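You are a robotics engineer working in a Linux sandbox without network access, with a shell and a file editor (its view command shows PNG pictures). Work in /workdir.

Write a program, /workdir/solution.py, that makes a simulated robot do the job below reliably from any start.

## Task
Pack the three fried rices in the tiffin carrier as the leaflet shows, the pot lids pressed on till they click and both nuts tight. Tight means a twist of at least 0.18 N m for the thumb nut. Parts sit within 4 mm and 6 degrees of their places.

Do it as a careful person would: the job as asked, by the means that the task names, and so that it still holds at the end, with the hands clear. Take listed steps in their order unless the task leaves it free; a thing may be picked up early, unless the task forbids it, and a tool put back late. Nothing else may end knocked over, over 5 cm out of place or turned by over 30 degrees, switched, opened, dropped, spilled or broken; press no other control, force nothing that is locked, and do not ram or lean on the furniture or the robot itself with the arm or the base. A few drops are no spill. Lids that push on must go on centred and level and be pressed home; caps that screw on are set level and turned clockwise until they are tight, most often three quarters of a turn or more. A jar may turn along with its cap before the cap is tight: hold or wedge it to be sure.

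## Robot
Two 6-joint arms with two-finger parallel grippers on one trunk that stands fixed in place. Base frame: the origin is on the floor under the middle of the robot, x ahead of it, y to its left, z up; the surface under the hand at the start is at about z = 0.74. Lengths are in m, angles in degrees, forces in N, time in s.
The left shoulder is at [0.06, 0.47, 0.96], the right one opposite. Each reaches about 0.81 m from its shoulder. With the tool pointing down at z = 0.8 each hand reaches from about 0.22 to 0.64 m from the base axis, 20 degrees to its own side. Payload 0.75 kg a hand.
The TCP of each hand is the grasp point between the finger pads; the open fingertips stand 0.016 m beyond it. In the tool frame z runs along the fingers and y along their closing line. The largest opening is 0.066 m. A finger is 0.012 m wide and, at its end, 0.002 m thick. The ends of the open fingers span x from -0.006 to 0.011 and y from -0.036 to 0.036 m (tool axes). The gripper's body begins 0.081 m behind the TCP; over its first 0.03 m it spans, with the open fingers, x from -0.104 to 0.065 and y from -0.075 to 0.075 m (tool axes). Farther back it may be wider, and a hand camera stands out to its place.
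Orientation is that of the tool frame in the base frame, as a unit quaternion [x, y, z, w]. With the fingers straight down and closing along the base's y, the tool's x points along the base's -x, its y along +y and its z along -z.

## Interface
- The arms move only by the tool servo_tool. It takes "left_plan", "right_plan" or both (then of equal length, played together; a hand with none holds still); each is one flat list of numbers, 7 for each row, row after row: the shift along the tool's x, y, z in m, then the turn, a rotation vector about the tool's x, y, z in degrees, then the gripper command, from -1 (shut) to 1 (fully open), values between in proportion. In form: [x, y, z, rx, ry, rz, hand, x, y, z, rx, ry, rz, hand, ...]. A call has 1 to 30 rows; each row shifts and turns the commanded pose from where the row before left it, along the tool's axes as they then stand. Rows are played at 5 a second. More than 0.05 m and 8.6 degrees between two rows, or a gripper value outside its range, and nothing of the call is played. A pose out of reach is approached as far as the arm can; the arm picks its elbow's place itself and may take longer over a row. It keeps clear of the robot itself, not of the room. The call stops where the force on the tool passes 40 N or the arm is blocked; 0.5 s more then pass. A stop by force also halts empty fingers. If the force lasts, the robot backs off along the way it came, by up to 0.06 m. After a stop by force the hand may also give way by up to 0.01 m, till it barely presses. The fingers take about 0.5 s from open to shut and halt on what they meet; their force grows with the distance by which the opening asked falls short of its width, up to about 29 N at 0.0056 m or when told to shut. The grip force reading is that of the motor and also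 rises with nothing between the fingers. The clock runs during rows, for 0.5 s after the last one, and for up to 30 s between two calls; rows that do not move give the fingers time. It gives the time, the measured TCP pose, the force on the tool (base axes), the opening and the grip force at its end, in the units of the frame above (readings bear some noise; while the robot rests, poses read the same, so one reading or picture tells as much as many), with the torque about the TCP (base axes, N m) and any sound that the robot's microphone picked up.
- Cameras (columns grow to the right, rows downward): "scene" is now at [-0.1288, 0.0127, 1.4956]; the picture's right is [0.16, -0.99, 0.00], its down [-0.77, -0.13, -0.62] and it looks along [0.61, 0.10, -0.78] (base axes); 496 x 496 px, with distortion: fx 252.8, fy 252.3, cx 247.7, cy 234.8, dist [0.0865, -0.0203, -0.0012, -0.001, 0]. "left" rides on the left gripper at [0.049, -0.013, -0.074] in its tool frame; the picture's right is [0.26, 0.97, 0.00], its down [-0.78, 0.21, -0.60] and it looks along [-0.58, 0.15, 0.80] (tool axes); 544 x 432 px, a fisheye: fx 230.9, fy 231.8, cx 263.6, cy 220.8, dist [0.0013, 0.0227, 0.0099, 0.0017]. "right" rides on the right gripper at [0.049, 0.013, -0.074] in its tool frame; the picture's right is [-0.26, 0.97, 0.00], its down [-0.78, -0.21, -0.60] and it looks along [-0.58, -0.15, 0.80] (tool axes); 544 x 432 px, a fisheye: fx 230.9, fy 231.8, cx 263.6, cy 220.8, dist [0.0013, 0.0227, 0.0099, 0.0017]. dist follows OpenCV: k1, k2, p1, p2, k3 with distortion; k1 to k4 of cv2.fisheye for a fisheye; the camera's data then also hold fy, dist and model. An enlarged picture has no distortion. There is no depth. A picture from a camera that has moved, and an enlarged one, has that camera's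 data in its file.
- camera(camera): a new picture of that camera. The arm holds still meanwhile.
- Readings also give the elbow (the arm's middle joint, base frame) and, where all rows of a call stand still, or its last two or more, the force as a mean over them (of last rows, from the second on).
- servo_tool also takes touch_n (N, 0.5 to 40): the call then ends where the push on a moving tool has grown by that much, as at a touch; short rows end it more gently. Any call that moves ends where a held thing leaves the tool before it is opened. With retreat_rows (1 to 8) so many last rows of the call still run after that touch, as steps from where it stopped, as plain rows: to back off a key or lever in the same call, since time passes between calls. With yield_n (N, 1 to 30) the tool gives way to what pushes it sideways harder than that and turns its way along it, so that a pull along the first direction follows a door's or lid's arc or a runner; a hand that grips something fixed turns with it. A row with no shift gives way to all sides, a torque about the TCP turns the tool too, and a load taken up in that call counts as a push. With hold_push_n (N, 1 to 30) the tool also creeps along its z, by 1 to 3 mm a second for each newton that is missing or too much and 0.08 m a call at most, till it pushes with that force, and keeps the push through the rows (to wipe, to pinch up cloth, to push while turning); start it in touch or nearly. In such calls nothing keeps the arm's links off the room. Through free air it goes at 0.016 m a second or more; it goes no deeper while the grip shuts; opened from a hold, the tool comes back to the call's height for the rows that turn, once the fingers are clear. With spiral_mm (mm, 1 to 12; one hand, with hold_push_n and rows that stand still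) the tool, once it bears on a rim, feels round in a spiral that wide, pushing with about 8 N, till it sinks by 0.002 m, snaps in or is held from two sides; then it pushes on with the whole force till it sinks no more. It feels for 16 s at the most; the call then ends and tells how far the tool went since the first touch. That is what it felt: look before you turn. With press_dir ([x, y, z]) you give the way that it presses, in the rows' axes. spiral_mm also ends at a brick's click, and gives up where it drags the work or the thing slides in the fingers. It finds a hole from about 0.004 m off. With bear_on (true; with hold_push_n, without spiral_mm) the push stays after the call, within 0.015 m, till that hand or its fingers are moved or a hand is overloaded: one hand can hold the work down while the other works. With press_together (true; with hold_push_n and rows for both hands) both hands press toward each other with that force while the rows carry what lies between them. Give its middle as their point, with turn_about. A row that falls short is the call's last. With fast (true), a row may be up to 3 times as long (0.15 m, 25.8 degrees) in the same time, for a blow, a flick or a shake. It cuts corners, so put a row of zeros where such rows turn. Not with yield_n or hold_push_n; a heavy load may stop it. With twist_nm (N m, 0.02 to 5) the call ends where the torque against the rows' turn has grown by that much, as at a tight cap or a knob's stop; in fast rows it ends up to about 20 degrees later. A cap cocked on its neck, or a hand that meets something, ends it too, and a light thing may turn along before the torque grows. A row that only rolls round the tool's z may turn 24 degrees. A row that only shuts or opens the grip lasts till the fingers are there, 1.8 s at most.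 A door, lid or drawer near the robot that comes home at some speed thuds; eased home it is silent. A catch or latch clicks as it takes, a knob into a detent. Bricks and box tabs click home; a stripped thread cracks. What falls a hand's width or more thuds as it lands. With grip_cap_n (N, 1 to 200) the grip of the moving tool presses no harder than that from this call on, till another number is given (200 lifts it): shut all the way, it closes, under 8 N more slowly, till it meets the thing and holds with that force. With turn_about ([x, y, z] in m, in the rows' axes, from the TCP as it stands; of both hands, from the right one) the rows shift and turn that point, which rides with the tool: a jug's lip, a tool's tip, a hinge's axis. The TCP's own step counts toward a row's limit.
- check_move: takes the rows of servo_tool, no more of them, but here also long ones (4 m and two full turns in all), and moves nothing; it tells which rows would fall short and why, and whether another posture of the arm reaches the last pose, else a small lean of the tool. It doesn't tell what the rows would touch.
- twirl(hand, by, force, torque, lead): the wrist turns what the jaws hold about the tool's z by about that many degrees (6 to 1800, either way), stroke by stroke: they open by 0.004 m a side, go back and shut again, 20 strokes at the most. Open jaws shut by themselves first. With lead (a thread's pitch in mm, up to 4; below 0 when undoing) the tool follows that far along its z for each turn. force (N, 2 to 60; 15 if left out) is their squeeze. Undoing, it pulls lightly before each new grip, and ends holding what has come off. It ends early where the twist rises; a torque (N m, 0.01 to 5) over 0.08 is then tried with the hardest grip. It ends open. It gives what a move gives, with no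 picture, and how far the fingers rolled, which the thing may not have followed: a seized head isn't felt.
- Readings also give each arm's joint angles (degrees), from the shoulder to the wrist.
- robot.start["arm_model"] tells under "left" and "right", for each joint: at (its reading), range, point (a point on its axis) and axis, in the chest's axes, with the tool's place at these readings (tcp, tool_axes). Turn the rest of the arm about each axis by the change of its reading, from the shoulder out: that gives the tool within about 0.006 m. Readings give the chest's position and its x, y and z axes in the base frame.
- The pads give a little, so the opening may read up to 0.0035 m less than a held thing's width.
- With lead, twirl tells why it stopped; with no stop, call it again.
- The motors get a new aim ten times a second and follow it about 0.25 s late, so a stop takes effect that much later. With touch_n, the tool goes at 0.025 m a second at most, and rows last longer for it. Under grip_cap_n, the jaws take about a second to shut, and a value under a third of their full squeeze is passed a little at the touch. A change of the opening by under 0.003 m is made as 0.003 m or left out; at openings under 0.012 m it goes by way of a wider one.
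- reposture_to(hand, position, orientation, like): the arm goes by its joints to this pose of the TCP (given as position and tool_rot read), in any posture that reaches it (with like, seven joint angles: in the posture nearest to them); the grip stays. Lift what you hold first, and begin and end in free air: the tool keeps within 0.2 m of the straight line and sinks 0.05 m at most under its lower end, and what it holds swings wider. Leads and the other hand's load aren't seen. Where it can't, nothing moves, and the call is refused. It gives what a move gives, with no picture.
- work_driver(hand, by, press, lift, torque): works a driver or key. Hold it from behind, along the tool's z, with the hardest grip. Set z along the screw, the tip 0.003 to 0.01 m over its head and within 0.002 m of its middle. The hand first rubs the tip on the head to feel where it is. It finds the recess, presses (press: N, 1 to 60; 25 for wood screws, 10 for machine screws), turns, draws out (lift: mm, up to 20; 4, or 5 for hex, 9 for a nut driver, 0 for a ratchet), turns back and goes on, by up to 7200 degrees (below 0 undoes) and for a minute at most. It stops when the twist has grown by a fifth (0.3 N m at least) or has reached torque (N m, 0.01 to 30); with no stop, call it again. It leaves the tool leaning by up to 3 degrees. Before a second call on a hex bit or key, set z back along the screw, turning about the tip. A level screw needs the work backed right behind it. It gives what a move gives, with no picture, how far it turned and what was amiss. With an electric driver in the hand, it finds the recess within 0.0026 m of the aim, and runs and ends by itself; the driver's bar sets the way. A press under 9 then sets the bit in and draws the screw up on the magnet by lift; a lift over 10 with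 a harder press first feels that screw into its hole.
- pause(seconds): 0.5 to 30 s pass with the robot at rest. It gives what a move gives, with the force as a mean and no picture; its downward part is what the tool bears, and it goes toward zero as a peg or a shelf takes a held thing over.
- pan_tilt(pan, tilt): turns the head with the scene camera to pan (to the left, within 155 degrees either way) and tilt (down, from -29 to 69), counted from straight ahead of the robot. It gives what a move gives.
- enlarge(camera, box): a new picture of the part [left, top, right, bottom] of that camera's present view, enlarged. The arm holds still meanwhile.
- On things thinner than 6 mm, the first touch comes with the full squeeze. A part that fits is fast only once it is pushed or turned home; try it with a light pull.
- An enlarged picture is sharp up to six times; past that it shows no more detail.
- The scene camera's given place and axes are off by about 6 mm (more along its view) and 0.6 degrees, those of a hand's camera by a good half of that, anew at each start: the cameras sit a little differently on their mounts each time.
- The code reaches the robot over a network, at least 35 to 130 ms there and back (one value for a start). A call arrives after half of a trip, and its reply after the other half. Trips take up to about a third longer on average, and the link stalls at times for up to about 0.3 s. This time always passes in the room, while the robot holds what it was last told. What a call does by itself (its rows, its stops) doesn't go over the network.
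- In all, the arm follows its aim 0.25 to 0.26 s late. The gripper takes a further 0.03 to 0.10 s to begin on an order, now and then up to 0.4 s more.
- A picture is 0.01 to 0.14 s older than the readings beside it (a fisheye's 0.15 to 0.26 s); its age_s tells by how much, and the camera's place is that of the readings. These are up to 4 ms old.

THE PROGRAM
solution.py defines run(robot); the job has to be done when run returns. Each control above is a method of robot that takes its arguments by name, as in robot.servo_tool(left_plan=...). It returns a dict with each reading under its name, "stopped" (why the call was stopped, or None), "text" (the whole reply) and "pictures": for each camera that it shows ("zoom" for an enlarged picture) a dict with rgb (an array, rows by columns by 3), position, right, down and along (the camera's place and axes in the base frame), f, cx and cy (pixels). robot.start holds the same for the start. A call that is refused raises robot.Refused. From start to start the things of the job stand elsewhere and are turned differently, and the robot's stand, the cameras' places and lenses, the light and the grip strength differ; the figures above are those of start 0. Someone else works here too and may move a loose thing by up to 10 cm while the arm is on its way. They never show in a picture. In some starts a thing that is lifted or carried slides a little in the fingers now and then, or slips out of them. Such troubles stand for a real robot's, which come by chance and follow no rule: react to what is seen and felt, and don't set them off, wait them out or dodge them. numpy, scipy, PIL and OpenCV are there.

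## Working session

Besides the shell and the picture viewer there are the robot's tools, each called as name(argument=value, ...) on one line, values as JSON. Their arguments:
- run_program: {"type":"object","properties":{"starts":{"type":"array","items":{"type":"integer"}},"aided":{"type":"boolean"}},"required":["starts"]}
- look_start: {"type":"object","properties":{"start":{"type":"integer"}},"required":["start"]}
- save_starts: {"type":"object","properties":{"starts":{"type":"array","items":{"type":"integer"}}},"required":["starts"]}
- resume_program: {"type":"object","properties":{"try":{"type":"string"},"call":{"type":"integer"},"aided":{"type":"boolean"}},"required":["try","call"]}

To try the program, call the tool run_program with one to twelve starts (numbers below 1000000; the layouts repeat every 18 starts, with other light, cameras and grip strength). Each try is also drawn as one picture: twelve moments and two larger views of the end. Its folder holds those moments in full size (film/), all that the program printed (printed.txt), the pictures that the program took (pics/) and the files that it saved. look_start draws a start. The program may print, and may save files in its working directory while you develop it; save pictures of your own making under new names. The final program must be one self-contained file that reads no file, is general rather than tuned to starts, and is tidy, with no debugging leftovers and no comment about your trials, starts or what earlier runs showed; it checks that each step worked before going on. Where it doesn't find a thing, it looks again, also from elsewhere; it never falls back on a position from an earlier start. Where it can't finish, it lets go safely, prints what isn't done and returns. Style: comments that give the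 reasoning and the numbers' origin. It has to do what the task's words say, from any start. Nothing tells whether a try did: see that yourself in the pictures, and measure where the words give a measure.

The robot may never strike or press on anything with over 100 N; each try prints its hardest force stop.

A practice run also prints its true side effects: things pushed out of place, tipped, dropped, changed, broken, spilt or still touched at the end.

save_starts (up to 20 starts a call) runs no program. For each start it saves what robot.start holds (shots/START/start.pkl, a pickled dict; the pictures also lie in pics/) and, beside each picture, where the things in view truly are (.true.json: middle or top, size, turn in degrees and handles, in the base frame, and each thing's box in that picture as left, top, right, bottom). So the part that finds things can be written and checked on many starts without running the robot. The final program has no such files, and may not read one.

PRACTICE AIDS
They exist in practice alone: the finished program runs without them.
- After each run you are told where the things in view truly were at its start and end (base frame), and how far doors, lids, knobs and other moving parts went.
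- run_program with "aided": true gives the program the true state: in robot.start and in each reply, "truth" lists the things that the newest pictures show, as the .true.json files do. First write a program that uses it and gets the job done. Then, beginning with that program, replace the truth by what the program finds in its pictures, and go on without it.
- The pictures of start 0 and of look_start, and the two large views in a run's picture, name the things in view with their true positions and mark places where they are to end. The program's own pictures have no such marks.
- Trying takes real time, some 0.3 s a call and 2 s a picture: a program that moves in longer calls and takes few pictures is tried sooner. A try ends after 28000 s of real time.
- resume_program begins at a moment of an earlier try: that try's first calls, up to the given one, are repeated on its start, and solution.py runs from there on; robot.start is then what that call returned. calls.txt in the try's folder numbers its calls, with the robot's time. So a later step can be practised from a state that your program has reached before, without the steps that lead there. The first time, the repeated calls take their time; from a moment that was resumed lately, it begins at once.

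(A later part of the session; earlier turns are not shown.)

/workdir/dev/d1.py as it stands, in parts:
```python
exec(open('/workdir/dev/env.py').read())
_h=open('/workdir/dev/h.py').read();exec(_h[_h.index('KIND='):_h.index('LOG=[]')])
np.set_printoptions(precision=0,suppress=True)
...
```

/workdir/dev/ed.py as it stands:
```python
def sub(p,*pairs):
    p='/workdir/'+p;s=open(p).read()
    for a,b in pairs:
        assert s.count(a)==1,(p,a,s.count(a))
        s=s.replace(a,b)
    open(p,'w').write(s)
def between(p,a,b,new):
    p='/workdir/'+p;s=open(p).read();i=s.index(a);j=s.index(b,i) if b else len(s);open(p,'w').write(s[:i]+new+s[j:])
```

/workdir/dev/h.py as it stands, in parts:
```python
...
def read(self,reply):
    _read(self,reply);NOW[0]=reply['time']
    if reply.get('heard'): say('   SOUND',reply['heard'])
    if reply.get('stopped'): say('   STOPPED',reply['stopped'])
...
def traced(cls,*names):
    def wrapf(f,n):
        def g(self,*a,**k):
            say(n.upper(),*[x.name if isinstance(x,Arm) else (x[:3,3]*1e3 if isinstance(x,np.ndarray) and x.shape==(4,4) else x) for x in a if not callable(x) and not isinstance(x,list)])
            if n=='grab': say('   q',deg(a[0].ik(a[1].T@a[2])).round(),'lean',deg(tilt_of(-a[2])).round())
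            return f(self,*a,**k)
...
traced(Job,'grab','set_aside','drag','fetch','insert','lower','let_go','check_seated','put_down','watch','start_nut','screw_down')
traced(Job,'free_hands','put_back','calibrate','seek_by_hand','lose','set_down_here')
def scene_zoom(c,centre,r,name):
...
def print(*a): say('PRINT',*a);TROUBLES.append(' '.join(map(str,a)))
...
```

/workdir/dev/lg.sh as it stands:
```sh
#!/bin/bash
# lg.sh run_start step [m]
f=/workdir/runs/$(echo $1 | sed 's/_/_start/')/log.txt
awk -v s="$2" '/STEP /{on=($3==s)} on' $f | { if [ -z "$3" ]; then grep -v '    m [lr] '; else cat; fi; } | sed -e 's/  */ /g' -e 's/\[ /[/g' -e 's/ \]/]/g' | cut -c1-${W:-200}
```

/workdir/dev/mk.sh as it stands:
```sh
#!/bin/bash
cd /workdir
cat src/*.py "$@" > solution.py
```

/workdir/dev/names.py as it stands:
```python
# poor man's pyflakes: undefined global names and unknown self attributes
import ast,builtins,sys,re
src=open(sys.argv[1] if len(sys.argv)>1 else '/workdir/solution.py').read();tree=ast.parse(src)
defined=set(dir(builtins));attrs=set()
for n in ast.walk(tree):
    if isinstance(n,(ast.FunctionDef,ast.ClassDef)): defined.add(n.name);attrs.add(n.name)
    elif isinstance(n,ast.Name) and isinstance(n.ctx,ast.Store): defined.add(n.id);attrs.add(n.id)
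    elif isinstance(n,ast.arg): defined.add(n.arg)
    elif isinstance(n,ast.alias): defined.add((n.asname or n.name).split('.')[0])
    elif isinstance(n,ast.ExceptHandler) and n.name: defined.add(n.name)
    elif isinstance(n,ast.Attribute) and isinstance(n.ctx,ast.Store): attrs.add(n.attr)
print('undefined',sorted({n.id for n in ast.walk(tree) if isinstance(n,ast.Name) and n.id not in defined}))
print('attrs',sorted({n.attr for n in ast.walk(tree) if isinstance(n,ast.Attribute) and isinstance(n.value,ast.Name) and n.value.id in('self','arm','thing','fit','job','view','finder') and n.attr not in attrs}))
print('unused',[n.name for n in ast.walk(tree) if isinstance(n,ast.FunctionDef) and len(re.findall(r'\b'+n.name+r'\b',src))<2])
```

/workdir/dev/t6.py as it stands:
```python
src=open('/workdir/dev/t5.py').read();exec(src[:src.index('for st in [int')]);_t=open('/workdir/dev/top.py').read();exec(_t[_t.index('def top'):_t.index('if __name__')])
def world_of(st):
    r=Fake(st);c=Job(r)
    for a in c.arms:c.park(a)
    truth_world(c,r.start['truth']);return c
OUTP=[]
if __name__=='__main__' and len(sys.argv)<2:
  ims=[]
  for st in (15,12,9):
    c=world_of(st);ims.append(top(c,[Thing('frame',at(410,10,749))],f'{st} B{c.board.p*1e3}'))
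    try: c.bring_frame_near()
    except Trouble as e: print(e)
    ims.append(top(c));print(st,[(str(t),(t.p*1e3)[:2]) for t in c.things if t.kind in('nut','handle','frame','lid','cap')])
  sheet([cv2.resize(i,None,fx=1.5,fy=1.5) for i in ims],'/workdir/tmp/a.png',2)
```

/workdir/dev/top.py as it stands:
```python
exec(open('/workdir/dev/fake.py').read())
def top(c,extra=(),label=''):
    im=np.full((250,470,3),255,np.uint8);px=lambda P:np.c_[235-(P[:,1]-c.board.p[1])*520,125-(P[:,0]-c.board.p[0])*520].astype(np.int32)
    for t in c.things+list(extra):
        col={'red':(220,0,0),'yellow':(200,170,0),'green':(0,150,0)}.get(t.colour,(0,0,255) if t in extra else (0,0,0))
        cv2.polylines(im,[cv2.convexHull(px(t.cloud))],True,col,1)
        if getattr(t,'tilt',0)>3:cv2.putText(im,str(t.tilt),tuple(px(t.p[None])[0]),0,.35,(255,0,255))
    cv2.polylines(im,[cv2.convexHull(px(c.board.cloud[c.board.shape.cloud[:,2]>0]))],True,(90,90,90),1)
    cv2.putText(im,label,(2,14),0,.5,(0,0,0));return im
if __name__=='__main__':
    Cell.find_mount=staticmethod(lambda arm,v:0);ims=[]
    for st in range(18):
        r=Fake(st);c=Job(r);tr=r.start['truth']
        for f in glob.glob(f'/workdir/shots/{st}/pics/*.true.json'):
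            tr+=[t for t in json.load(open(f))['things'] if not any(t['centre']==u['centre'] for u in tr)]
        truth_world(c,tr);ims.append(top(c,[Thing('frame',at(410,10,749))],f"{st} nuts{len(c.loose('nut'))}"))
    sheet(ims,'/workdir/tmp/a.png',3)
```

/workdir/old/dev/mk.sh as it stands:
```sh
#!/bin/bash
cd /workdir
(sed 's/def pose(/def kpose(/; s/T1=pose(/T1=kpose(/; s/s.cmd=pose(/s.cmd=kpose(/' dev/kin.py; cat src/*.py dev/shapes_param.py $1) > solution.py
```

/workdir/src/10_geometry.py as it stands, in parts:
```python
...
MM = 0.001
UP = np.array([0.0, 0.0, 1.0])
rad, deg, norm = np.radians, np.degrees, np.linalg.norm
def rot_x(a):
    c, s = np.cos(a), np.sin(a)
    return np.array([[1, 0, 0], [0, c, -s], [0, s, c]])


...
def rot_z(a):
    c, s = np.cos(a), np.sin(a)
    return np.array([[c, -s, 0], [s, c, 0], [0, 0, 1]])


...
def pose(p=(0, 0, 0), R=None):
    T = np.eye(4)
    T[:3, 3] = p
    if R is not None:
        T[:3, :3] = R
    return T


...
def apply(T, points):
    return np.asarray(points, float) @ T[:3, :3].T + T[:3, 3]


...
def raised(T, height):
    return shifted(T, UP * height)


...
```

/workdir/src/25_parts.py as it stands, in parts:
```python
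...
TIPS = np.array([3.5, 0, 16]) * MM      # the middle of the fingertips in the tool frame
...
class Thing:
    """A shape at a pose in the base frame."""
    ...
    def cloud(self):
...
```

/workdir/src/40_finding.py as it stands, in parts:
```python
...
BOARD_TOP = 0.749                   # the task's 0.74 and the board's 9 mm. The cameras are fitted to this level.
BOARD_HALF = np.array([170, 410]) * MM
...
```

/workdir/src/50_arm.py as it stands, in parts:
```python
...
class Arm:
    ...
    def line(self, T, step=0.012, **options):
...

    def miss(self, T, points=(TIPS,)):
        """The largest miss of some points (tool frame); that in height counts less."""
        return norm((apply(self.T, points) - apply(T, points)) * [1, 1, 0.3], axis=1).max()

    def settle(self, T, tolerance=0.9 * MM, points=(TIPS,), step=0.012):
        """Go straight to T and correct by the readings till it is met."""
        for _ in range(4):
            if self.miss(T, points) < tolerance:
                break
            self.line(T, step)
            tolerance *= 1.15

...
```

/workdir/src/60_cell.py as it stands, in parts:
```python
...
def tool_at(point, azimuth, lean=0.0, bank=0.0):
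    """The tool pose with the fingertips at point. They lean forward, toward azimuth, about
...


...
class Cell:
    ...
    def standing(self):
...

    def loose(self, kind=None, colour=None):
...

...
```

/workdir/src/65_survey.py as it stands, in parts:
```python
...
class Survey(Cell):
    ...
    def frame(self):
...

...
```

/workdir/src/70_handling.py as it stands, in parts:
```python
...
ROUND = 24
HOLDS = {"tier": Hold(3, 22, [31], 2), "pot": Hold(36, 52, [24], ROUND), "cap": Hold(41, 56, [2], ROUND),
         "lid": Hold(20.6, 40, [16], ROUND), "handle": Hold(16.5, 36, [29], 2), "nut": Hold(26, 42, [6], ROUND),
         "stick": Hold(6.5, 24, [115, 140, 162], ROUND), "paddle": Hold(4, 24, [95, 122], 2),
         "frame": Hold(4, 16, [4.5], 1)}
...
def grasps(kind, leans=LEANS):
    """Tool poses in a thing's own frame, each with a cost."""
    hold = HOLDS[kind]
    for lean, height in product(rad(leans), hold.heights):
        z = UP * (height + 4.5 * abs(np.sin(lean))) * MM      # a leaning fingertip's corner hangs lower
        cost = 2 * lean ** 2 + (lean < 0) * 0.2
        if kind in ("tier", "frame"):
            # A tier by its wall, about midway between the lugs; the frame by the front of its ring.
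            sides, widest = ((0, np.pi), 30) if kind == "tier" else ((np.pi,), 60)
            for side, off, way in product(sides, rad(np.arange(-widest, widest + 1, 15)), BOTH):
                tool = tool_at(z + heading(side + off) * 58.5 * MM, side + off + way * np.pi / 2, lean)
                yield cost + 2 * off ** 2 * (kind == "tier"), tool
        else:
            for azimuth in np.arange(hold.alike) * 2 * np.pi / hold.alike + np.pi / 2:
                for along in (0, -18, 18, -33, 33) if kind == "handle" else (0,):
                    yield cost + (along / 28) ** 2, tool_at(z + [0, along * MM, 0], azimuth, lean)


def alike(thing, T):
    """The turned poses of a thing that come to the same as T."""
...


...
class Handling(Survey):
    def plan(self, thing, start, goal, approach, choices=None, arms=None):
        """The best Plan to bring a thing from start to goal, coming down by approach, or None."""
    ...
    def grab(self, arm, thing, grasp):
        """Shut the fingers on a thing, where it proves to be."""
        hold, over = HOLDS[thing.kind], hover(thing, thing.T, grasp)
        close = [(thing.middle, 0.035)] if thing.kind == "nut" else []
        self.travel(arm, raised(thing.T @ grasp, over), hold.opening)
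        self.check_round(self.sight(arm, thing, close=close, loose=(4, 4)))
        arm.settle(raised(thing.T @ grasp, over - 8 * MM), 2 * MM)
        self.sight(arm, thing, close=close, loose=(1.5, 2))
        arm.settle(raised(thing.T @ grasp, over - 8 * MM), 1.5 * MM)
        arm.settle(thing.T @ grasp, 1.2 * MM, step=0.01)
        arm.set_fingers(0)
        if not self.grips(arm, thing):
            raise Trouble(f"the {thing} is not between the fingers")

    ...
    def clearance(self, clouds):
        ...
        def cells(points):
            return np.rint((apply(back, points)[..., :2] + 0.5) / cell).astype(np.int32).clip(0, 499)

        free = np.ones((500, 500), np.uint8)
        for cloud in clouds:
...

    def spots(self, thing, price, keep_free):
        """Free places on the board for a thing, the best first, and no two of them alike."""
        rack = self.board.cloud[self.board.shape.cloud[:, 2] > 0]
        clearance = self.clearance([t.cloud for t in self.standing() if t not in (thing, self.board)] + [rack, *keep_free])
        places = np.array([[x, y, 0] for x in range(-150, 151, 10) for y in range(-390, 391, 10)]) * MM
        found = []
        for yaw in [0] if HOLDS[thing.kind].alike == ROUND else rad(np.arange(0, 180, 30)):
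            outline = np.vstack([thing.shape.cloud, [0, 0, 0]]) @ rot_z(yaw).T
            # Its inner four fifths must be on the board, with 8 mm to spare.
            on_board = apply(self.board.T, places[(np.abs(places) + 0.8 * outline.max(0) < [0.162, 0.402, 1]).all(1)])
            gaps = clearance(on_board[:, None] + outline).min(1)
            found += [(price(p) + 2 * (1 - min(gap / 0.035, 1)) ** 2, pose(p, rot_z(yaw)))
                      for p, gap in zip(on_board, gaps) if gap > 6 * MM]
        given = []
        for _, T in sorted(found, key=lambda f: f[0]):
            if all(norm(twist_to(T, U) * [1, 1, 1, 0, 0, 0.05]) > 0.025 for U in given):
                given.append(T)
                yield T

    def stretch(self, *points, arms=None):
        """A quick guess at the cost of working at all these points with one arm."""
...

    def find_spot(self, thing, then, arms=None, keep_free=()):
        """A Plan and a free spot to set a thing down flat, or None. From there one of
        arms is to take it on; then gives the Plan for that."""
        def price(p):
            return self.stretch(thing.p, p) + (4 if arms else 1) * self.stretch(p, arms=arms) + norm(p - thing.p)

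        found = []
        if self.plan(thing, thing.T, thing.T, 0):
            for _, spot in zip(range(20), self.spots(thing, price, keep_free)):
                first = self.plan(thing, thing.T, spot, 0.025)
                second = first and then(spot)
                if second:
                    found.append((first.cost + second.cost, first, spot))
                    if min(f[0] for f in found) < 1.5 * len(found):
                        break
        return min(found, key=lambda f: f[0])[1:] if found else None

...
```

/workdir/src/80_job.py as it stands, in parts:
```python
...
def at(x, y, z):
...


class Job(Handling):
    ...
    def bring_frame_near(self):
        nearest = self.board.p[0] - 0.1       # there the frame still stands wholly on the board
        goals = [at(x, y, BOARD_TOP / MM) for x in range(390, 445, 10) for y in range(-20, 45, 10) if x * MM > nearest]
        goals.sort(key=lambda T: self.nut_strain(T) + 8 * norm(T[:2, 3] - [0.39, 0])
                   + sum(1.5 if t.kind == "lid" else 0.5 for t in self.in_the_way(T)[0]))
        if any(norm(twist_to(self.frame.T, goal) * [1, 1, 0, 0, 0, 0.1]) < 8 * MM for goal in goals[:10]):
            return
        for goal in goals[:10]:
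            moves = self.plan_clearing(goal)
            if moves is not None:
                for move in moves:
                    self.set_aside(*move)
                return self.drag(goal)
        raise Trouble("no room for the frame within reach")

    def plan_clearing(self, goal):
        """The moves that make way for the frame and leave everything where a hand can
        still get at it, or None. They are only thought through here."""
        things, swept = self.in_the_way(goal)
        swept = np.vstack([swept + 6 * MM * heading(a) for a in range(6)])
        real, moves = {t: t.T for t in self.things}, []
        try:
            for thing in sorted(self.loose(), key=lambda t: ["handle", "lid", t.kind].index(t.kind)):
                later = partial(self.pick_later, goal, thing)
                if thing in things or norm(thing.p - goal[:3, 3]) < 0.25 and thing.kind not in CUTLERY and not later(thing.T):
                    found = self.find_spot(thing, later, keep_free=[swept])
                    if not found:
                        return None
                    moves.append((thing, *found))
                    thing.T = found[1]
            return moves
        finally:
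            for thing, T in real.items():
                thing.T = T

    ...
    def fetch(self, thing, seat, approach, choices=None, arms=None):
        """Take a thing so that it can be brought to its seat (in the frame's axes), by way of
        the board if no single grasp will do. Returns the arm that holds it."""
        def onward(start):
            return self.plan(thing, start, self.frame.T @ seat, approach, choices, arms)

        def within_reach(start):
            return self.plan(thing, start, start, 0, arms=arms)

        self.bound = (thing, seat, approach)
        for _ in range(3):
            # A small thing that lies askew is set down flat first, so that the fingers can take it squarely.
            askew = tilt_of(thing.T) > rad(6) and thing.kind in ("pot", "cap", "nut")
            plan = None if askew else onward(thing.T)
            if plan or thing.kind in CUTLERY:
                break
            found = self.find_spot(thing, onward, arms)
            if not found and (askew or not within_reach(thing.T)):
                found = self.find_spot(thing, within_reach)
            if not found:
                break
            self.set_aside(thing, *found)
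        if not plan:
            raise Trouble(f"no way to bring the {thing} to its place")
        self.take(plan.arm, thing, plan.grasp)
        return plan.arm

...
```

```bash
cd /workdir; for s in 21 41; do echo == $s; grep -v '    m [lr] ' runs/012_start$s/log.txt | sed -e 's/  */ /g' -e 's/\[ /[/g' -e 's/ \]/]/g' | cut -c1-150 | head -75; done
```

```text
== 21
[0] STEP 0 finding the parts
[0] SURVEY
[13] find frame 0.70 [453.1 28.6 749.] y0 t0
[13] find red tier 0.69 [540.7 364.4 749.] y147 t0
[13] find yellow tier 0.84 [407.5 -272. 749.] y-0 t0
[13] find green tier 0.68 [272.6 352.3 749.] y161 t0
[13] find lid 0.75 [312.3 -136.6 749.] y0 t0
[13] find handle 0.77 [501.7 -101.6 749.] y89 t0
[13] find stick 0.76 [548.1 -277.2 749.] y1 t0
[13] find stick 0.75 [549.3 -227.2 749.] y3 t0
[13] find paddle 0.57 [545.9 -327. 749.] y-10 t0
[13] find red pot 0.60 [362.9 189.3 749.] y-0 t0
[13] find yellow pot 0.67 [399.2 320.5 749.] y-0 t0
[13] find green pot 0.59 [527.3 175.3 749.] y0 t0
[13] find cap 0.96 [287.4 -22.5 749.] y-0 t0
[13] find cap 0.94 [287.5 45.6 749.] y-0 t0
[13] find cap 0.89 [322.7 118.7 749.] y-0 t0
[13] find nut 0.82 [304.9 -351.8 749.] y-0 t0
[13] find nut 0.21 [601. 144. 745.2] y2 t44
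[13] CALIBRATE left
[50] L1 l sc0.74 d[7.4 -0.2 1.5][-0.6 0.7 -1.7]
[53] L2 l sc0.74 d[2. 1.8 -0.6][0.2 0.1 0.]
[53] CALIBRATE right
[64] L3 r sc0.81 d[7.5 1.3 1.4][1.1 -0.8 -3.4]
[67] L4 r sc0.80 d[-2.3 -0.4 0.6][0.3 0. 0.1]
[67] SEEK_BY_HAND
[77] L5 r sc0.76 d[1.5 0. 0.7][0.2 0.1 -0.2]
[77] find nut 0.49 [607.5 -352.7 753.2] y175 t91
[77] cpu 43 missing []
[77] STEP 1 bringing the frame within reach
[77] DRAG [390. 10. 749.]
[77] GRAB left frame [-56.3 -15.8 21.6]
[77] q [-52. 50. 67. -5. 53. 25.] lean 10.0
[104] L6 l sc0.71 d[-0.8 -0.7 -1.1][0.1 0.2 -0.1] | frame 0.70/439 [-0.6 0.8 1.] y0.1 t0.1
[107] L7 l sc0.70 d[-0. 0.3 0.1][0. 0. 0.1] | frame 0.68/440 [-0. -0. 0.1] y-0.0 t0.1
[113] PRINT bringing the frame within reach: the frame is not between the fingers
[113] FREE_HANDS
[114] SURVEY None
[123] CALIBRATE left
[123] CALIBRATE right
[123] SEEK_BY_HAND
[123] cpu 2 missing []
[123] DRAG [390. 10. 749.]
[123] GRAB left frame [-56.3 -15.8 21.6]
[123] q [-52. 50. 67. -5. 54. 25.] lean 10.0
[144] L8 l sc0.73 d[0.4 -0.3 -0.6][-0. -0.1 -0.2] | frame 0.72/447 [0.6 0.5 -0.1] y0.0 t0.2
[148] L9 l sc0.72 d[0.4 -0.2 0.5][-0.1 0.1 0.1] | frame 0.71/452 [0. 0.2 0.1] y-0.1 t0.2
[151] PRINT bringing the frame within reach: the frame is not between the fingers
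[151] FREE_HANDS
[153] SURVEY None
[162] CALIBRATE left
[162] CALIBRATE right
[162] SEEK_BY_HAND
[162] cpu 2 missing []
[162] DRAG [390. 10. 749.]
[162] GRAB left frame [-56.3 -15.8 21.6]
[162] q [-52. 50. 67. -5. 54. 25.] lean 10.0
[182] L10 l sc0.74 d[-0.2 0.8 -0.][0.3 0.1 -0.] | frame 0.74/452 [0.6 0.7 -0.1] y-0.0 t0.2
[184] L11 l sc0.73 d[-0. -0.2 0.][-0. -0. -0.] | frame 0.72/448 [-0. -0. 0.1] y-0.1 t0.2
[192] L12 l sc0.73 d[-0.9 -2.1 -1.][0.7 -0.1 -0.8] | frame 0.67/318 [-1.3 -0.3 -0.1] y2.1 t0.4
[194] L13 l sc0.75 d[0.3 1.1 -0.1][-0.5 0.1 0.6] | frame 0.68/321 [0.4 0.4 -0.4] y-0.5 t0.4
[198] L14 l sc0.77 d[-0.1 0.2 0.3][-0.1 -0.1 0.1] | frame 0.73/431 [-0.2 -0.1 0.4] y0.1 t0.3
[198] SET_DOWN_HERE left
[198] SET_DOWN_HERE right
[207] PRINT The carrier is packed.
== 41
[0] STEP 0 finding the parts
[0] SURVEY
[12] find frame 0.77 [482. 29.4 749.] y0 t0
[12] find red tier 0.69 [621.8 334. 747.9] y86 t8
[12] find yellow tier 0.84 [436.3 -271.2 749.] y-0 t0
[12] find green tier 0.72 [419.3 331.2 749.] y13 t0
[12] find lid 0.75 [341.1 -135.8 749.] y0 t0
[12] find handle 0.76 [511.5 -120.9 749.] y90 t0
[12] find stick 0.76 [576.9 -276.3 749.] y1 t0
[12] find stick 0.74 [577.8 -226.3 749.] y1 t0
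[12] find paddle 0.60 [574.5 -326.3 749.] y-10 t0
[12] find red pot 0.66 [524.5 161.8 749.] y0 t0
[12] find yellow pot 0.74 [335.7 134.9 749.] y-0 t0
[12] find green pot 0.62 [399. 164. 749.] y-0 t0
[12] find cap 0.94 [316.4 -21.6 749.] y-0 t0
[12] find cap 0.93 [339.6 46.5 749.] y-0 t0
[12] find cap 0.90 [272.4 45.7 749.] y-0 t0
[12] find nut 0.78 [299.6 -334.9 749.] y-0 t0
[12] find nut 0.18 [657.4 -298.1 753.] y-111 t90
[12] CALIBRATE left
[48] L1 l sc0.73 d[-13.2 -0.3 1.9][-1.8 1.1 1.5]
[52] L2 l sc0.73 d[0.2 -0.9 -0.2][-0. -0. 0.1]
[52] CALIBRATE right
[62] L3 r sc0.82 d[-15.8 -0.1 2.1][3. 1.4 0.8]
[66] L4 r sc0.80 d[1.2 1.1 0.4][-0.2 -0.3 -0.3]
[66] SEEK_BY_HAND
[77] L5 r sc0.63 d[-1.6 -4.7 -7.5][0.3 0.8 0.2]
[77] find nut 0.76 [611.6 -301.6 747.8] y2 t56
[77] cpu 44 missing []
[77] STEP 1 bringing the frame within reach
[77] SET_ASIDE cap Plan(cost=np.float64(0.27807272134141603), arm=<<run_path>.Arm object at 0x7f35b2074410>, grasp=array([[-0.5, -0.9, 0. , 0.],
 [-0.9, 0.5, 0. , 0.],
 [-0. , 0. , -1. , 0.],
 [0. , 0. , 0. , 1.]])) [320.8 -250.2 749.]
[77] GRAB right cap [1.8 3. 18.]
[77] q [60. 47. 73. -0. 60. 0.] lean 0.0
[98] L6 r sc0.76 d[-0.1 1.5 2.2][-0. -0.1 0.] | cap 0.87/90 [-0.7 -0.2 0.4] y0.0 t0.0
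[100] L7 r sc0.76 d[0.4 0.3 -0.3][0.1 -0.1 -0.1] | cap 0.90/98 [0.1 0.1 0.1] y0.0 t0.0
[106] L8 r sc0.76 d[0.2 0.3 0.1][0.1 0. -0.] | held 0.83/97 [0.1 0. 0.7] [1.8 1.7 -0.] @[-166.3 -54.7 23.2] t2.4
[106] PUT_DOWN right [320.8 -250.2 749.]
[110] L9 r sc0.83 d[-2. -1.7 -1.7][-0.4 0.1 0.1] | held 0.85/99 [-0. -0.1 1.2] [0.9 2.4 0.1] @[-163.6 -279. 27.] t1.1
[114] LET_GO right
[117] L10 r sc0.82 d[-0.2 -0.3 0.][-0. -0. -0.1] | cap 0.89/91 [0.1 -0.4 0.3] y0.0 t0.0
[117] SET_ASIDE cap Plan(cost=np.float64(0.17307661315188774), arm=<<run_path>.Arm object at 0x7f35b1fa2900>, grasp=array([[-0.5, 0.9, 0. , 0.],
 [0.9, 0.5, -0. , -0.],
 [-0. , 0. , -1. , 0.],
 [0. , 0. , 0. , 1.]])) [301.7 199.8 749.]
[117] GRAB left cap [1.7 -3. 18.]
[117] q [-57. 46. 76. -0. 58. 4.] lean 0.0
[133] L11 l sc0.79 d[-2.1 -0.3 -4.4][0.2 0.2 0.1] | cap 0.90/101 [-0.8 0.2 0.4] y-0.0 t0.1
[138] L12 l sc0.78 d[0.4 0.1 0.][-0. -0. 0.] | cap 0.88/103 [0. -0.1 0.] y0.0 t0.1
[148] L13 l sc0.77 d[0.2 -0.2 0.1][0.1 0. -0.1] | held 0.79/99 [-0.3 0.2 1.9] [0.2 2.2 -0.] @[-143.2 17.7 32.6] t2.4
[148] PUT_DOWN left [301.7 199.8 749.]
[151] L14 l sc0.71 d[-0.6 1.3 -0.9][-0.1 0. -0.1] | held 0.83/99 [-0.4 0.3 1.9] [0.5 2.1 0.1] @[-181.2 170.3 26.5] t0.0
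[155] LET_GO left
[158] L15 l sc0.70 d[-0.3 0.4 0.4][-0. 0. -0.1] | cap 0.90/94 [0.2 -0. 0.8] y0.0 t0.0
[158] DRAG [390. 10. 749.]
[158] GRAB left frame [-56.3 -15.8 21.6]
[158] q [-50. 54. 59. -5. 57. 27.] lean 10.0
[163] L16 l sc0.68 d[0.6 0.8 0.5][0.2 0.1 0.] | frame 0.69/454 [-0.5 1.3 0.9] y-0.0 t0.1
[163] L17 l sc0.68 d[0.1 0.1 0.1][0. 0. -0.] | frame 0.70/453 [0. 0.1 0.1] y0.0 t0.2
[171] L18 l sc0.70 d[-0.4 -1.1 -0.4][0.1 -0.1 -0.1] | frame 0.67/327 [-0.8 0.6 0.3] y2.3 t0.2
[174] L19 l sc0.69 d[0. -0.5 0.2][-0.1 0. 0.1] | frame 0.63/333 [0.5 -2.5 0.1] y-2.0 t0.2
[178] L20 l sc0.72 d[-0.4 -0.1 -0.3][-0.2 -0. 0.] | frame 0.68/432 [-0.3 -0.1 -0.2] y-0.2 t0.1
[178] SET_DOWN_HERE left
[178] SET_DOWN_HERE right
[187] PRINT The carrier is packed.
```

View /workdir/runs/012_start21/P1.jpg

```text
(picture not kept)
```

```bash
cd /workdir; dev/lg.sh 012_21 1 m | grep -v -e CALIB -e SEEK | cut -c1-110 | sed -n '4,14p;20,30p;36,56p'; grep -n "servo" runs/012_start21/calls.txt | sed -n '14,22p' | cut -c1-200
```

```text
[77] q [-52. 50. 67. -5. 53. 25.] lean 10.0
[95] m r n20 e[-0.5 -0.7 0.2][0.7 -0.6 0.2] F[2. 0.3 1.9] w66.0 
[104] m l n33 e[-1.7 3.9 -11.8][1.4 0.3 -0.1] F[0.2 -0.6 -0.1] w16.0 
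[104] L6 l sc0.71 d[-0.8 -0.7 -1.1][0.1 0.2 -0.1] | frame 0.70/439 [-0.6 0.8 1.] y0.1 t0.1
[105] m l n1 e[-3. 1.3 -8.3][0.7 0.5 -0.2] F[5.5 -7.7 -1.2] w16.0 
[107] m l n1 e[-1.1 0.8 -4.1][0.2 0.2 -0.1] F[7.2 -7.7 -0.7] w16.0 
[107] L7 l sc0.70 d[-0. 0.3 0.1][0. 0. 0.1] | frame 0.68/440 [-0. -0. 0.1] y-0.0 t0.1
[109] m l n1 e[-2. 2.4 -3.9][0.6 0.4 0.] F[-0.1 0. -1.1] w16.0 
[110] m l n1 e[0.2 -0.5 -1.1][-0.1 -0. -0.] F[6.6 -7. -1.4] w16.0 
[112] m l n2 e[-0.3 0.1 3.8][-0.1 -0. 0.1] F[0.2 0.4 0.5] w16.0 
[113] PRINT bringing the frame within reach: the frame is not between the fingers
[123] DRAG [390. 10. 749.]
[123] GRAB left frame [-56.3 -15.8 21.6]
[123] q [-52. 50. 67. -5. 54. 25.] lean 10.0
[144] m l n33 e[0.2 4.2 -10.8][1.4 0.7 0.] F[1.8 -3.5 0.] w16.0 
[144] L8 l sc0.73 d[0.4 -0.3 -0.6][-0. -0.1 -0.2] | frame 0.72/447 [0.6 0.5 -0.1] y0.0 t0.2
[146] m l n1 e[0.3 1.3 -6.7][0.4 0.1 -0.2] F[4. -6.5 -2.2] w16.0 
[148] m l n1 e[0.5 1.1 -2.4][0.2 -0.1 0.] F[-2.1 0.1 -0.7] w16.0 
[148] L9 l sc0.72 d[0.4 -0.2 0.5][-0.1 0.1 0.1] | frame 0.71/452 [0. 0.2 0.1] y-0.1 t0.2
[150] m l n2 e[0.5 0.2 2.9][-0.2 -0.2 0.2] F[0.2 -0.5 0.1] w16.0 
[151] PRINT bringing the frame within reach: the frame is not between the fingers
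[151] FREE_HANDS
[162] GRAB left frame [-56.3 -15.8 21.6]
[162] q [-52. 50. 67. -5. 54. 25.] lean 10.0
[182] m l n33 e[-0.3 2.9 -7.8][0.9 0.7 0.2] F[4.1 -5.1 -0.9] w16.0 
[182] L10 l sc0.74 d[-0.2 0.8 -0.][0.3 0.1 -0.] | frame 0.74/452 [0.6 0.7 -0.1] y-0.0 t0.2
[184] m l n1 e[-0.3 1.2 -2.2][0.3 0.3 -0.1] F[1.9 -3.2 -0.2] w16.0 
[184] L11 l sc0.73 d[-0. -0.2 0.][-0. -0. -0.] | frame 0.72/448 [-0. -0. 0.1] y-0.1 t0.2
[186] m l n2 e[-0.9 2. -1.][0.3 0.1 0.2] F[-0.6 1.4 1.1] w16.0 
[188] m l n1 e[-0.1 1.3 -0.8][0.3 0.2 0.2] F[-5.2 6.5 -0.4] w16.0 
[192] m l n8 e[-2.1 -2.5 -0.5][-0.3 -0.4 -0.7] F[3.7 -8.4 2.8] w4.2 touch 
[192] L12 l sc0.73 d[-0.9 -2.1 -1.][0.7 -0.1 -0.8] | frame 0.67/318 [-1.3 -0.3 -0.1] y2.1 t0.4
[194] m l n3 e[-0.7 -1.7 -1.3][0.2 -0.4 -0.3] F[2.9 -8. -1.4] w4.2 touch 
[194] L13 l sc0.75 d[0.3 1.1 -0.1][-0.5 0.1 0.6] | frame 0.68/321 [0.4 0.4 -0.4] y-0.5 t0.4
[198] m l n3 e[-0.3 2.2 -4.][0.4 -0. -0.] F[-1.4 2.1 -1.9] w16.3 
[198] L14 l sc0.77 d[-0.1 0.2 0.3][-0.1 -0.1 0.1] | frame 0.73/431 [-0.2 -0.1 0.4] y0.1 t0.3
[198] SET_DOWN_HERE left
[198] SET_DOWN_HERE right
[207] m l n34 e[-0.8 1.3 -2.3][-1.4 -0.9 -0.3] F[2.2 0.7 2.9] w16.3 
[207] PRINT The carrier is packed.
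33:33 108.6 s servo_tool
34:34 110.0 s servo_tool
35:35 111.7 s servo_tool
36:36 112.7 s servo_tool
37:37 114.5 s servo_tool
38:38 121.3 s servo_tool
39:39 123.4 s servo_tool
50:50 142.0 s servo_tool
51:51 144.0 s servo_tool
```

```bash
cd /workdir; python - <<'E'
exec(open('dev/ed.py').read())
sub('src/50_arm.py',('''    def miss(self, T, points=(TIPS,)):
        """The largest miss of some points (tool frame); that in height counts less."""
        return norm((apply(self.T, points) - apply(T, points)) * [1, 1, 0.3], axis=1).max()

    def settle(self, T, tolerance=0.9 * MM, points=(TIPS,), step=0.012):''','''    def miss(self, T, points=(TIPS,), height=0.3):
        """The largest miss of some points (tool frame); that in height counts less."""
        return norm((apply(self.T, points) - apply(T, points)) * [1, 1, height], axis=1).max()

    def settle(self, T, tolerance=0.9 * MM, points=(TIPS,), step=0.012, height=0.3):'''),("if self.miss(T, points) < tolerance:","if self.miss(T, points, height) < tolerance:"))
sub('src/70_handling.py',('''        arm.settle(thing.T @ grasp, 1.2 * MM, step=0.01)
''','''        arm.settle(thing.T @ grasp, 1.2 * MM, step=0.01, height=0.45)
        if thing.kind == "frame":       # its ring is only 3.4 mm high, so the fingertips go right down on the plate
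            arm.line(raised(thing.T @ grasp, -2 * MM), free=False)
'''))
sub('dev/h.py',("for x in a if not callable(x) and not isinstance(x,list)]","for x in a if not callable(x) and not isinstance(x,(list,Plan))]"),("'put_back','calibrate','seek_by_hand','lose','set_down_here'","'put_back','lose'"))
E
bash dev/mk.sh; cat dev/env.py | head -20; python dev/t6.py
```

```text
import glob as _g
for _f in sorted(_g.glob('/workdir/src/*.py')): exec(compile(open(_f).read(),_f,'exec'))
exec(open('/workdir/dev/util.py').read())
no room for the frame within reach
15 [('lid', array([354., -35.])), ('handle', array([524., -20.])), ('cap', array([288., 213.])), ('cap', array([366., 179.])), ('cap', array([329.,  79.])), ('nut', array([ 354., -205.])), ('nut', array([ 318., -256.])), ('frame', array([494., 130.]))]
12 [('lid', array([304., -85.])), ('handle', array([ 491., -201.])), ('cap', array([258., 233.])), ('cap', array([250., 150.])), ('cap', array([232.,  32.])), ('nut', array([ 230., -187.])), ('nut', array([ 235., -246.])), ('frame', array([390.,  30.]))]
9 [('lid', array([ 404., -135.])), ('handle', array([ 574., -120.])), ('cap', array([329., 125.])), ('cap', array([384., 180.])), ('cap', array([414., 250.])), ('nut', array([ 334., -381.])), ('nut', array([ 407., -368.])), ('frame', array([410.,  30.]))]
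```

View /workdir/tmp/a.png

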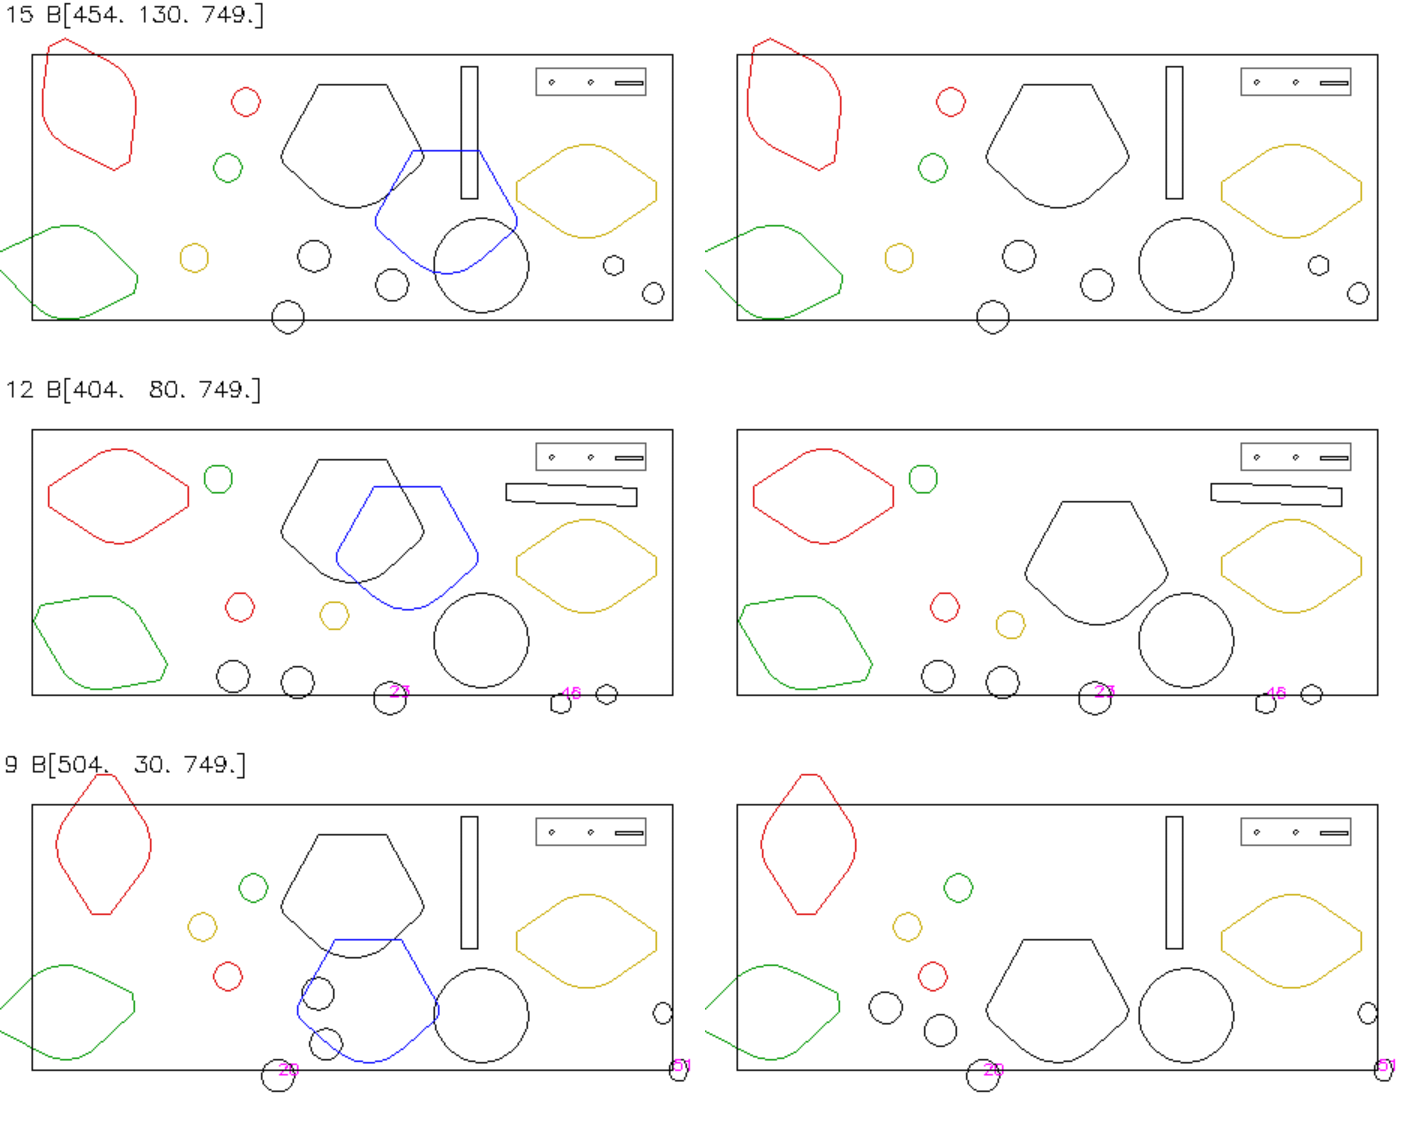

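```bash
cd /workdir; python - <<'E'
exec(open('dev/ed.py').read())
sub('src/80_job.py',('''        for goal in goals[:10]:
            moves = self.plan_clearing(goal)
''','''        for goal, big in product(goals[:10], (["handle", "lid"], ["lid", "handle"])):
            moves = self.plan_clearing(goal, big)
'''),('''    def plan_clearing(self, goal):
        """The moves that make way for the frame and leave everything where a hand can
        still get at it, or None. They are only thought through here."""''','''    def plan_clearing(self, goal, big):
        """The moves that make way for the frame and leave everything where a hand can still get
        at it, or None. The big kinds go first. The moves are only thought through here."""'''),('key=lambda t: ["handle", "lid", t.kind].index(t.kind)','key=lambda t: (big + [t.kind]).index(t.kind)'))
sub('src/70_handling.py',('''                for along in (0, -18, 18, -33, 33) if kind == "handle" else (0,):
                    yield cost + (along / 28) ** 2, tool_at(z + [0, along * MM, 0], azimuth, lean)
''','''                # The handle's grip is round, so the fingers may also stand aslant across it.
                for along, bank in product((0, -18, 18, -33, 33), rad([0, -14, 14])) if kind == "handle" else [(0, 0)]:
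                    point = z + [0, along * MM, 0] + 8 * MM * (UP - rot_z(azimuth) @ rot_x(bank) @ UP)
                    yield cost + (along / 28) ** 2 + 10 * bank ** 2, tool_at(point, azimuth, lean, bank)
'''))
E
timeout 560 python dev/t5.py 15 & timeout 560 python dev/t5.py 12; wait
```

```text
12 87s t636 S[410.  10.] fraL28 tieL10 potL28 capL28 tieR10 potL10 capL28 capL28 tieL10 potL10 capL10 lidR20 hanR31 nutR55 nutL0 nutR0 stiR45 stiR35 padR35
15 141s t457 !!bring_frame_near:no room for the frame within reach!! tieL0 potL28 capL0 tieR10 tieL55 potL0 capL0 tieL0 potL10 capL0 lidL20 hanL45 nutR0 nutL0 !!pack_nut:no way to bring the nut to its place!! !!stow:no way to bring the stick to its place!! !!stow:no way to bring the stick to its place!! !!stow:no way to bring the paddle to its place!!
```

```bash
cd /workdir; cat > dev/t8.py <<'E'
__name__='x';exec(open('/workdir/dev/t6.py').read())
_fs=Handling.find_spot
def fs(s,t,*a,**k):
    r=_fs(s,t,*a,**k);print(t,r and (r[0].arm.name,round(r[0].cost,1),r[1][:2,3]*1e3),end='; ',flush=True);return r
Handling.find_spot=fs
_pc=Job.plan_clearing
def pc(s,g,*a):
    print('\n',g[:2,3]*1e3,*a,end=': ');return _pc(s,g,*a)
Job.plan_clearing=pc
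c=world_of(int(sys.argv[1]));c.bring_frame_near()
E
timeout 500 python dev/t8.py 15 2>&1 | tail -30 | cut -c1-200
```

```text
 [390. -10.] ['handle', 'lid']: handle ('left', np.float64(5.2), array([474., 370.])); lid None; 
 [390. -10.] ['lid', 'handle']: lid None; 
 [390.  10.] ['handle', 'lid']: handle ('left', np.float64(5.2), array([474., 370.])); lid None; 
 [390.  10.] ['lid', 'handle']: lid None; 
 [400.   0.] ['handle', 'lid']: handle ('left', np.float64(5.2), array([474., 370.])); lid None; 
 [400.   0.] ['lid', 'handle']: lid None; 
 [400. -10.] ['handle', 'lid']: handle ('left', np.float64(5.2), array([474., 370.])); lid None; 
 [400. -10.] ['lid', 'handle']: lid None; 
 [400.  10.] ['handle', 'lid']: handle ('left', np.float64(5.2), array([474., 370.])); lid None; 
 [400.  10.] ['lid', 'handle']: lid None; 
 [390. -20.] ['handle', 'lid']: handle ('left', np.float64(5.2), array([474., 370.])); lid None; 
 [390. -20.] ['lid', 'handle']: lid None; 
 [390.  20.] ['handle', 'lid']: handle ('left', np.float64(5.2), array([474., 370.])); lid None; 
 [390.  20.] ['lid', 'handle']: lid None; 
 [410.   0.] ['handle', 'lid']: handle ('left', np.float64(5.2), array([474., 370.])); lid None; 
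 [410.   0.] ['lid', 'handle']: lid None; 
 [410. -10.] ['handle', 'lid']: handle ('left', np.float64(5.2), array([474., 370.])); lid None; 
 [410. -10.] ['lid', 'handle']: lid None; 
 [410.  10.] ['handle', 'lid']: handle ('left', np.float64(5.2), array([474., 370.])); lid None; 
 [410.  10.] ['lid', 'handle']: lid None; Traceback (most recent call last):
  File "/workdir/dev/t8.py", line 10, in <module>
    c=world_of(int(sys.argv[1]));c.bring_frame_near()
                                 ~~~~~~~~~~~~~~~~~~^^
  File "/workdir/src/80_job.py", line 38, in bring_frame_near
    raise Trouble("no room for the frame within reach")
x.Trouble: no room for the frame within reach
```

```bash
cd /workdir; python - <<'E'
exec(open('dev/ed.py').read())
between('src/70_handling.py','    def spots(self','        given = []','''    def spots(self, thing, price, keep_free):
        """Free places for a thing on the board, or on the table to its left. The best
        come first, and no two of them are alike."""
        rack = self.board.cloud[self.board.shape.cloud[:, 2] > 0]
        clearance = self.clearance([t.cloud for t in self.standing() if t not in (thing, self.board)] + [rack, *keep_free])
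        places = np.array([[x, y, -9 * (y > 410)] for x in range(-150, 151, 10) for y in range(-390, 501, 10)]) * MM
        inside, found = (BOARD_HALF - np.abs(places[:, :2])), []
        for yaw in [0] if HOLDS[thing.kind].alike == ROUND else rad(np.arange(0, 180, 30)):
            outline = np.vstack([thing.shape.cloud, [0, 0, 0]]) @ rot_z(yaw).T
            # It may stand out over the board's edge so long as its middle is well within.
            size = outline.max(0)[:2]
            allowed = apply(self.board.T, places[(inside > 0.35 * size + 15 * MM).all(1) | (-inside[:, 1] > size[1] + 10 * MM)])
            gaps = clearance(allowed[:, None] + outline).min(1)
            found += [(price(p) + 2 * (1 - min(gap / 0.035, 1)) ** 2 + (p[2] < BOARD_TOP - MM), pose(p, rot_z(yaw)))
                      for p, gap in zip(allowed, gaps) if gap > 6 * MM]
''')
sub('src/70_handling.py',('''            return np.rint((apply(back, points)[..., :2] + 0.5) / cell).astype(np.int32).clip(0, 499)

        free = np.ones((500, 500), np.uint8)''','''            return np.rint((apply(back, points)[..., :2] + 0.6) / cell).astype(np.int32).clip(0, 599)

        free = np.ones((600, 600), np.uint8)'''))
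sub('src/80_job.py',('''        for goal, big in product(goals[:10], (["handle", "lid"], ["lid", "handle"])):
            moves = self.plan_clearing(goal, big)
''','''        for goal in goals[:10]:
            moves = self.plan_clearing(goal)
'''),('''    def plan_clearing(self, goal, big):
        """The moves that make way for the frame and leave everything where a hand can still get
        at it, or None. The big kinds go first. The moves are only thought through here."""''','''    def plan_clearing(self, goal):
        """The moves that make way for the frame and leave everything where a hand can
        still get at it, or None. They are only thought through here."""'''),('key=lambda t: (big + [t.kind]).index(t.kind)','key=lambda t: ["handle", "lid", t.kind].index(t.kind)'))
E
cat > dev/t9.py <<'E'
__name__='x';exec(open('/workdir/dev/t6.py').read())
c=world_of(9);c.frame.T=at(410,30,749);c.things=[t for t in c.things if t.kind in('frame','board','nut','stick','paddle')]
for k,z in [('tier',4),('tier',50),('tier',96),('lid',140.5),('handle',171)]: c.things.append(Thing(k,c.frame.T@at(0,0,z)));c.carrier.append(c.things[-1])
nut=c.loose('nut')[1];L,R=c.arms
for x in range(350,620,20):
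    print(x,end=': ')
    for y in range(160,-130,-20):
        T=at(x,y,749)
        if norm(T[:2,3]-[.42,.03])<.085: print('   .   ',end='');continue
        r=[c.plan(nut,T,T,0,arms=[a]) for a in c.arms];print('/'.join(f'{p.cost:3.1f}' if p else '---' for p in r),end=' ')
    print()
E
(timeout 500 python dev/t8.py 15 2>&1 | tail -30 | cut -c1-300) & timeout 550 python dev/t9.py; wait
```

```text
 [390. -10.]: handle ('right', np.float64(2.9), array([ 544., -230.])); lid ('left', np.float64(0.6), array([464., 620.])); yellow tier ('right', np.float64(0.1), array([ 444., -180.])); 
350: 0.9/--- 1.1/5.1 1.6/4.9 2.5/4.2 2.7/---    .      .      .      .   4.4/2.9 3.3/2.5 2.6/1.4 2.9/1.2 3.0/0.9 2.6/0.3 
370: 1.0/--- 1.4/--- 1.6/--- 2.7/---    .      .      .      .      .      .   ---/2.9 3.6/1.7 4.1/1.3 3.8/1.1 3.7/0.2 
390: 1.0/--- 1.5/--- 2.2/---    .      .      .      .      .      .      .      .   5.7/2.1 ---/1.6 ---/1.2 ---/0.8 
410: 1.0/--- 1.4/--- 3.5/---    .      .      .      .      .      .      .      .   ---/3.4 ---/1.6 ---/1.2 ---/0.9 
430: 1.0/--- 1.3/--- 3.8/---    .      .      .      .      .      .      .      .   ---/3.9 ---/1.6 ---/1.2 ---/0.9 
450: 1.0/--- 1.4/--- 2.2/---    .      .      .      .      .      .      .      .   ---/2.9 ---/1.7 ---/1.3 ---/0.7 
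470: 0.8/--- 1.2/--- 1.4/--- 1.8/---    .      .      .      .      .      .   ---/2.4 ---/1.8 ---/1.5 ---/0.8 ---/0.4 
490: 0.6/--- 1.1/--- 1.5/--- 1.9/--- 3.0/---    .      .      .      .   ---/4.1 ---/2.6 ---/1.8 ---/1.2 ---/0.7 ---/0.6 
510: 0.4/--- 0.9/--- 1.3/--- 2.0/--- 2.7/--- ---/--- ---/--- ---/--- ---/--- ---/4.4 ---/2.5 ---/1.8 ---/1.3 ---/0.7 ---/0.6 
530: 0.5/--- 0.6/--- 1.0/--- 1.5/--- 2.5/--- ---/--- ---/--- ---/--- ---/--- ---/3.8 ---/2.1 ---/1.6 ---/1.1 ---/0.8 ---/0.7 
550: 0.6/--- 0.7/--- 0.8/--- 1.3/--- 2.0/--- 3.3/--- ---/--- ---/--- ---/4.8 ---/2.9 ---/2.0 ---/1.6 ---/1.3 ---/1.1 ---/0.8 
570: 0.8/--- 0.9/--- 1.2/--- 1.5/--- 1.7/--- 2.6/--- 4.1/--- ---/--- ---/5.1 ---/2.9 ---/2.3 ---/1.8 ---/1.6 ---/1.5 ---/1.1 
590: 1.0/--- 1.3/--- 1.5/--- 1.7/--- 2.4/--- 3.5/--- ---/--- ---/--- ---/--- ---/4.2 ---/2.9 ---/2.6 ---/1.9 ---/1.7 ---/1.5 
610: 1.5/--- 1.6/--- 1.8/--- 2.2/--- 2.8/--- 4.7/--- ---/--- ---/--- ---/--- ---/--- ---/5.4 ---/3.0 ---/2.7 ---/2.1 ---/1.8 
```

```bash
cd /workdir; python - <<'E'
exec(open('dev/ed.py').read())
sub('src/70_handling.py',('(4 if arms else 1) * self.stretch(p, arms=arms)','2 * self.stretch(p, arms=arms)'),('zip(range(20), self.spots(thing, price','zip(range(50), self.spots(thing, price'))
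sub('src/80_job.py',('found = self.find_spot(thing, within_reach)','found = self.find_spot(thing, within_reach, arms)'))
E
timeout 575 python dev/t5.py 9 6 7 10 & timeout 575 python dev/t5.py 15 13 14 17; wait
```

```text
15 62s t723 hanR45 lidL10 tieR0 S[390. -10.] fraL28 tieL10 potL28 capL35 tieR10 potL28 capL28 tieL10 potL10 capL10 lidL10 hanR28 nutR28 nutL0 nutR0 stiR35 stiR28 padR28
9 68s t691 capL10 capL0 S[410.  30.] fraL28 tieL0 potL0 capL0 tieR10 potL0 capL0 capL0 tieL0 potL20 capL10 lidR20 hanR28 nutR28 nutL35 nutL0 nutR0 stiR45 stiR45 padR45
13 65s t740 hanR35 lidL20 capL10 S[400. -10.] fraL28 tieL10 potL28 capL35 tieR10 potL28 capL28 tieL10 potL20 capL10 lidL20 hanR20 nutR20 nutL0 nutR20 nutR0 stiR35 stiR35 padR28
6 60s t619 capL10 S[390.  20.] fraL10 tieL10 potL0 capL0 tieR10 potL0 capL28 tieL0 potL10 capR20 lidR20 hanR28 nutR35 nutL0 nutR0 stiR45 stiR35 padR28
14 54s t648 capR0 S[420.   0.] fraL10 tieL0 potL10 capR35 tieR10 potL35 capL28 tieL10 potL20 capR20 lidR20 hanR20 nutR28 nutL0 nutR0 stiR45 stiR35 padR35
7 82s t694 capL10 S[390.  20.] fraL10 tieL0 potL0 capL28 tieR10 potL0 capL10 capL0 tieL0 potL20 capL10 lidR20 hanR28 nutR35 nutL0 nutR35 nutR0 stiR45 stiR35 padR28
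17 58s t626 S[390.   0.] fraL10 tieL0 potL10 capR0 tieR10 potL28 capL10 tieL0 potL10 capL10 lidR10 hanR17 nutR0 nutL0 nutR28 nutR0 stiR35 stiR35 padR28
10 59s t650 capL0 capR0 nutL0 S[390.  20.] fraL10 tieL0 potL0 capL35 tieR10 potL0 capL0 tieL0 potL10 capR20 lidR20 hanR28 nutL0 nutR0 stiR45 stiR35 padR28
```

```bash
cd /workdir; bash dev/mk.sh dev/h.py; python dev/names.py
```

```text
undefined []
attrs []
unused ['align', 'truth_world', '__repr__', 'on_level']
```

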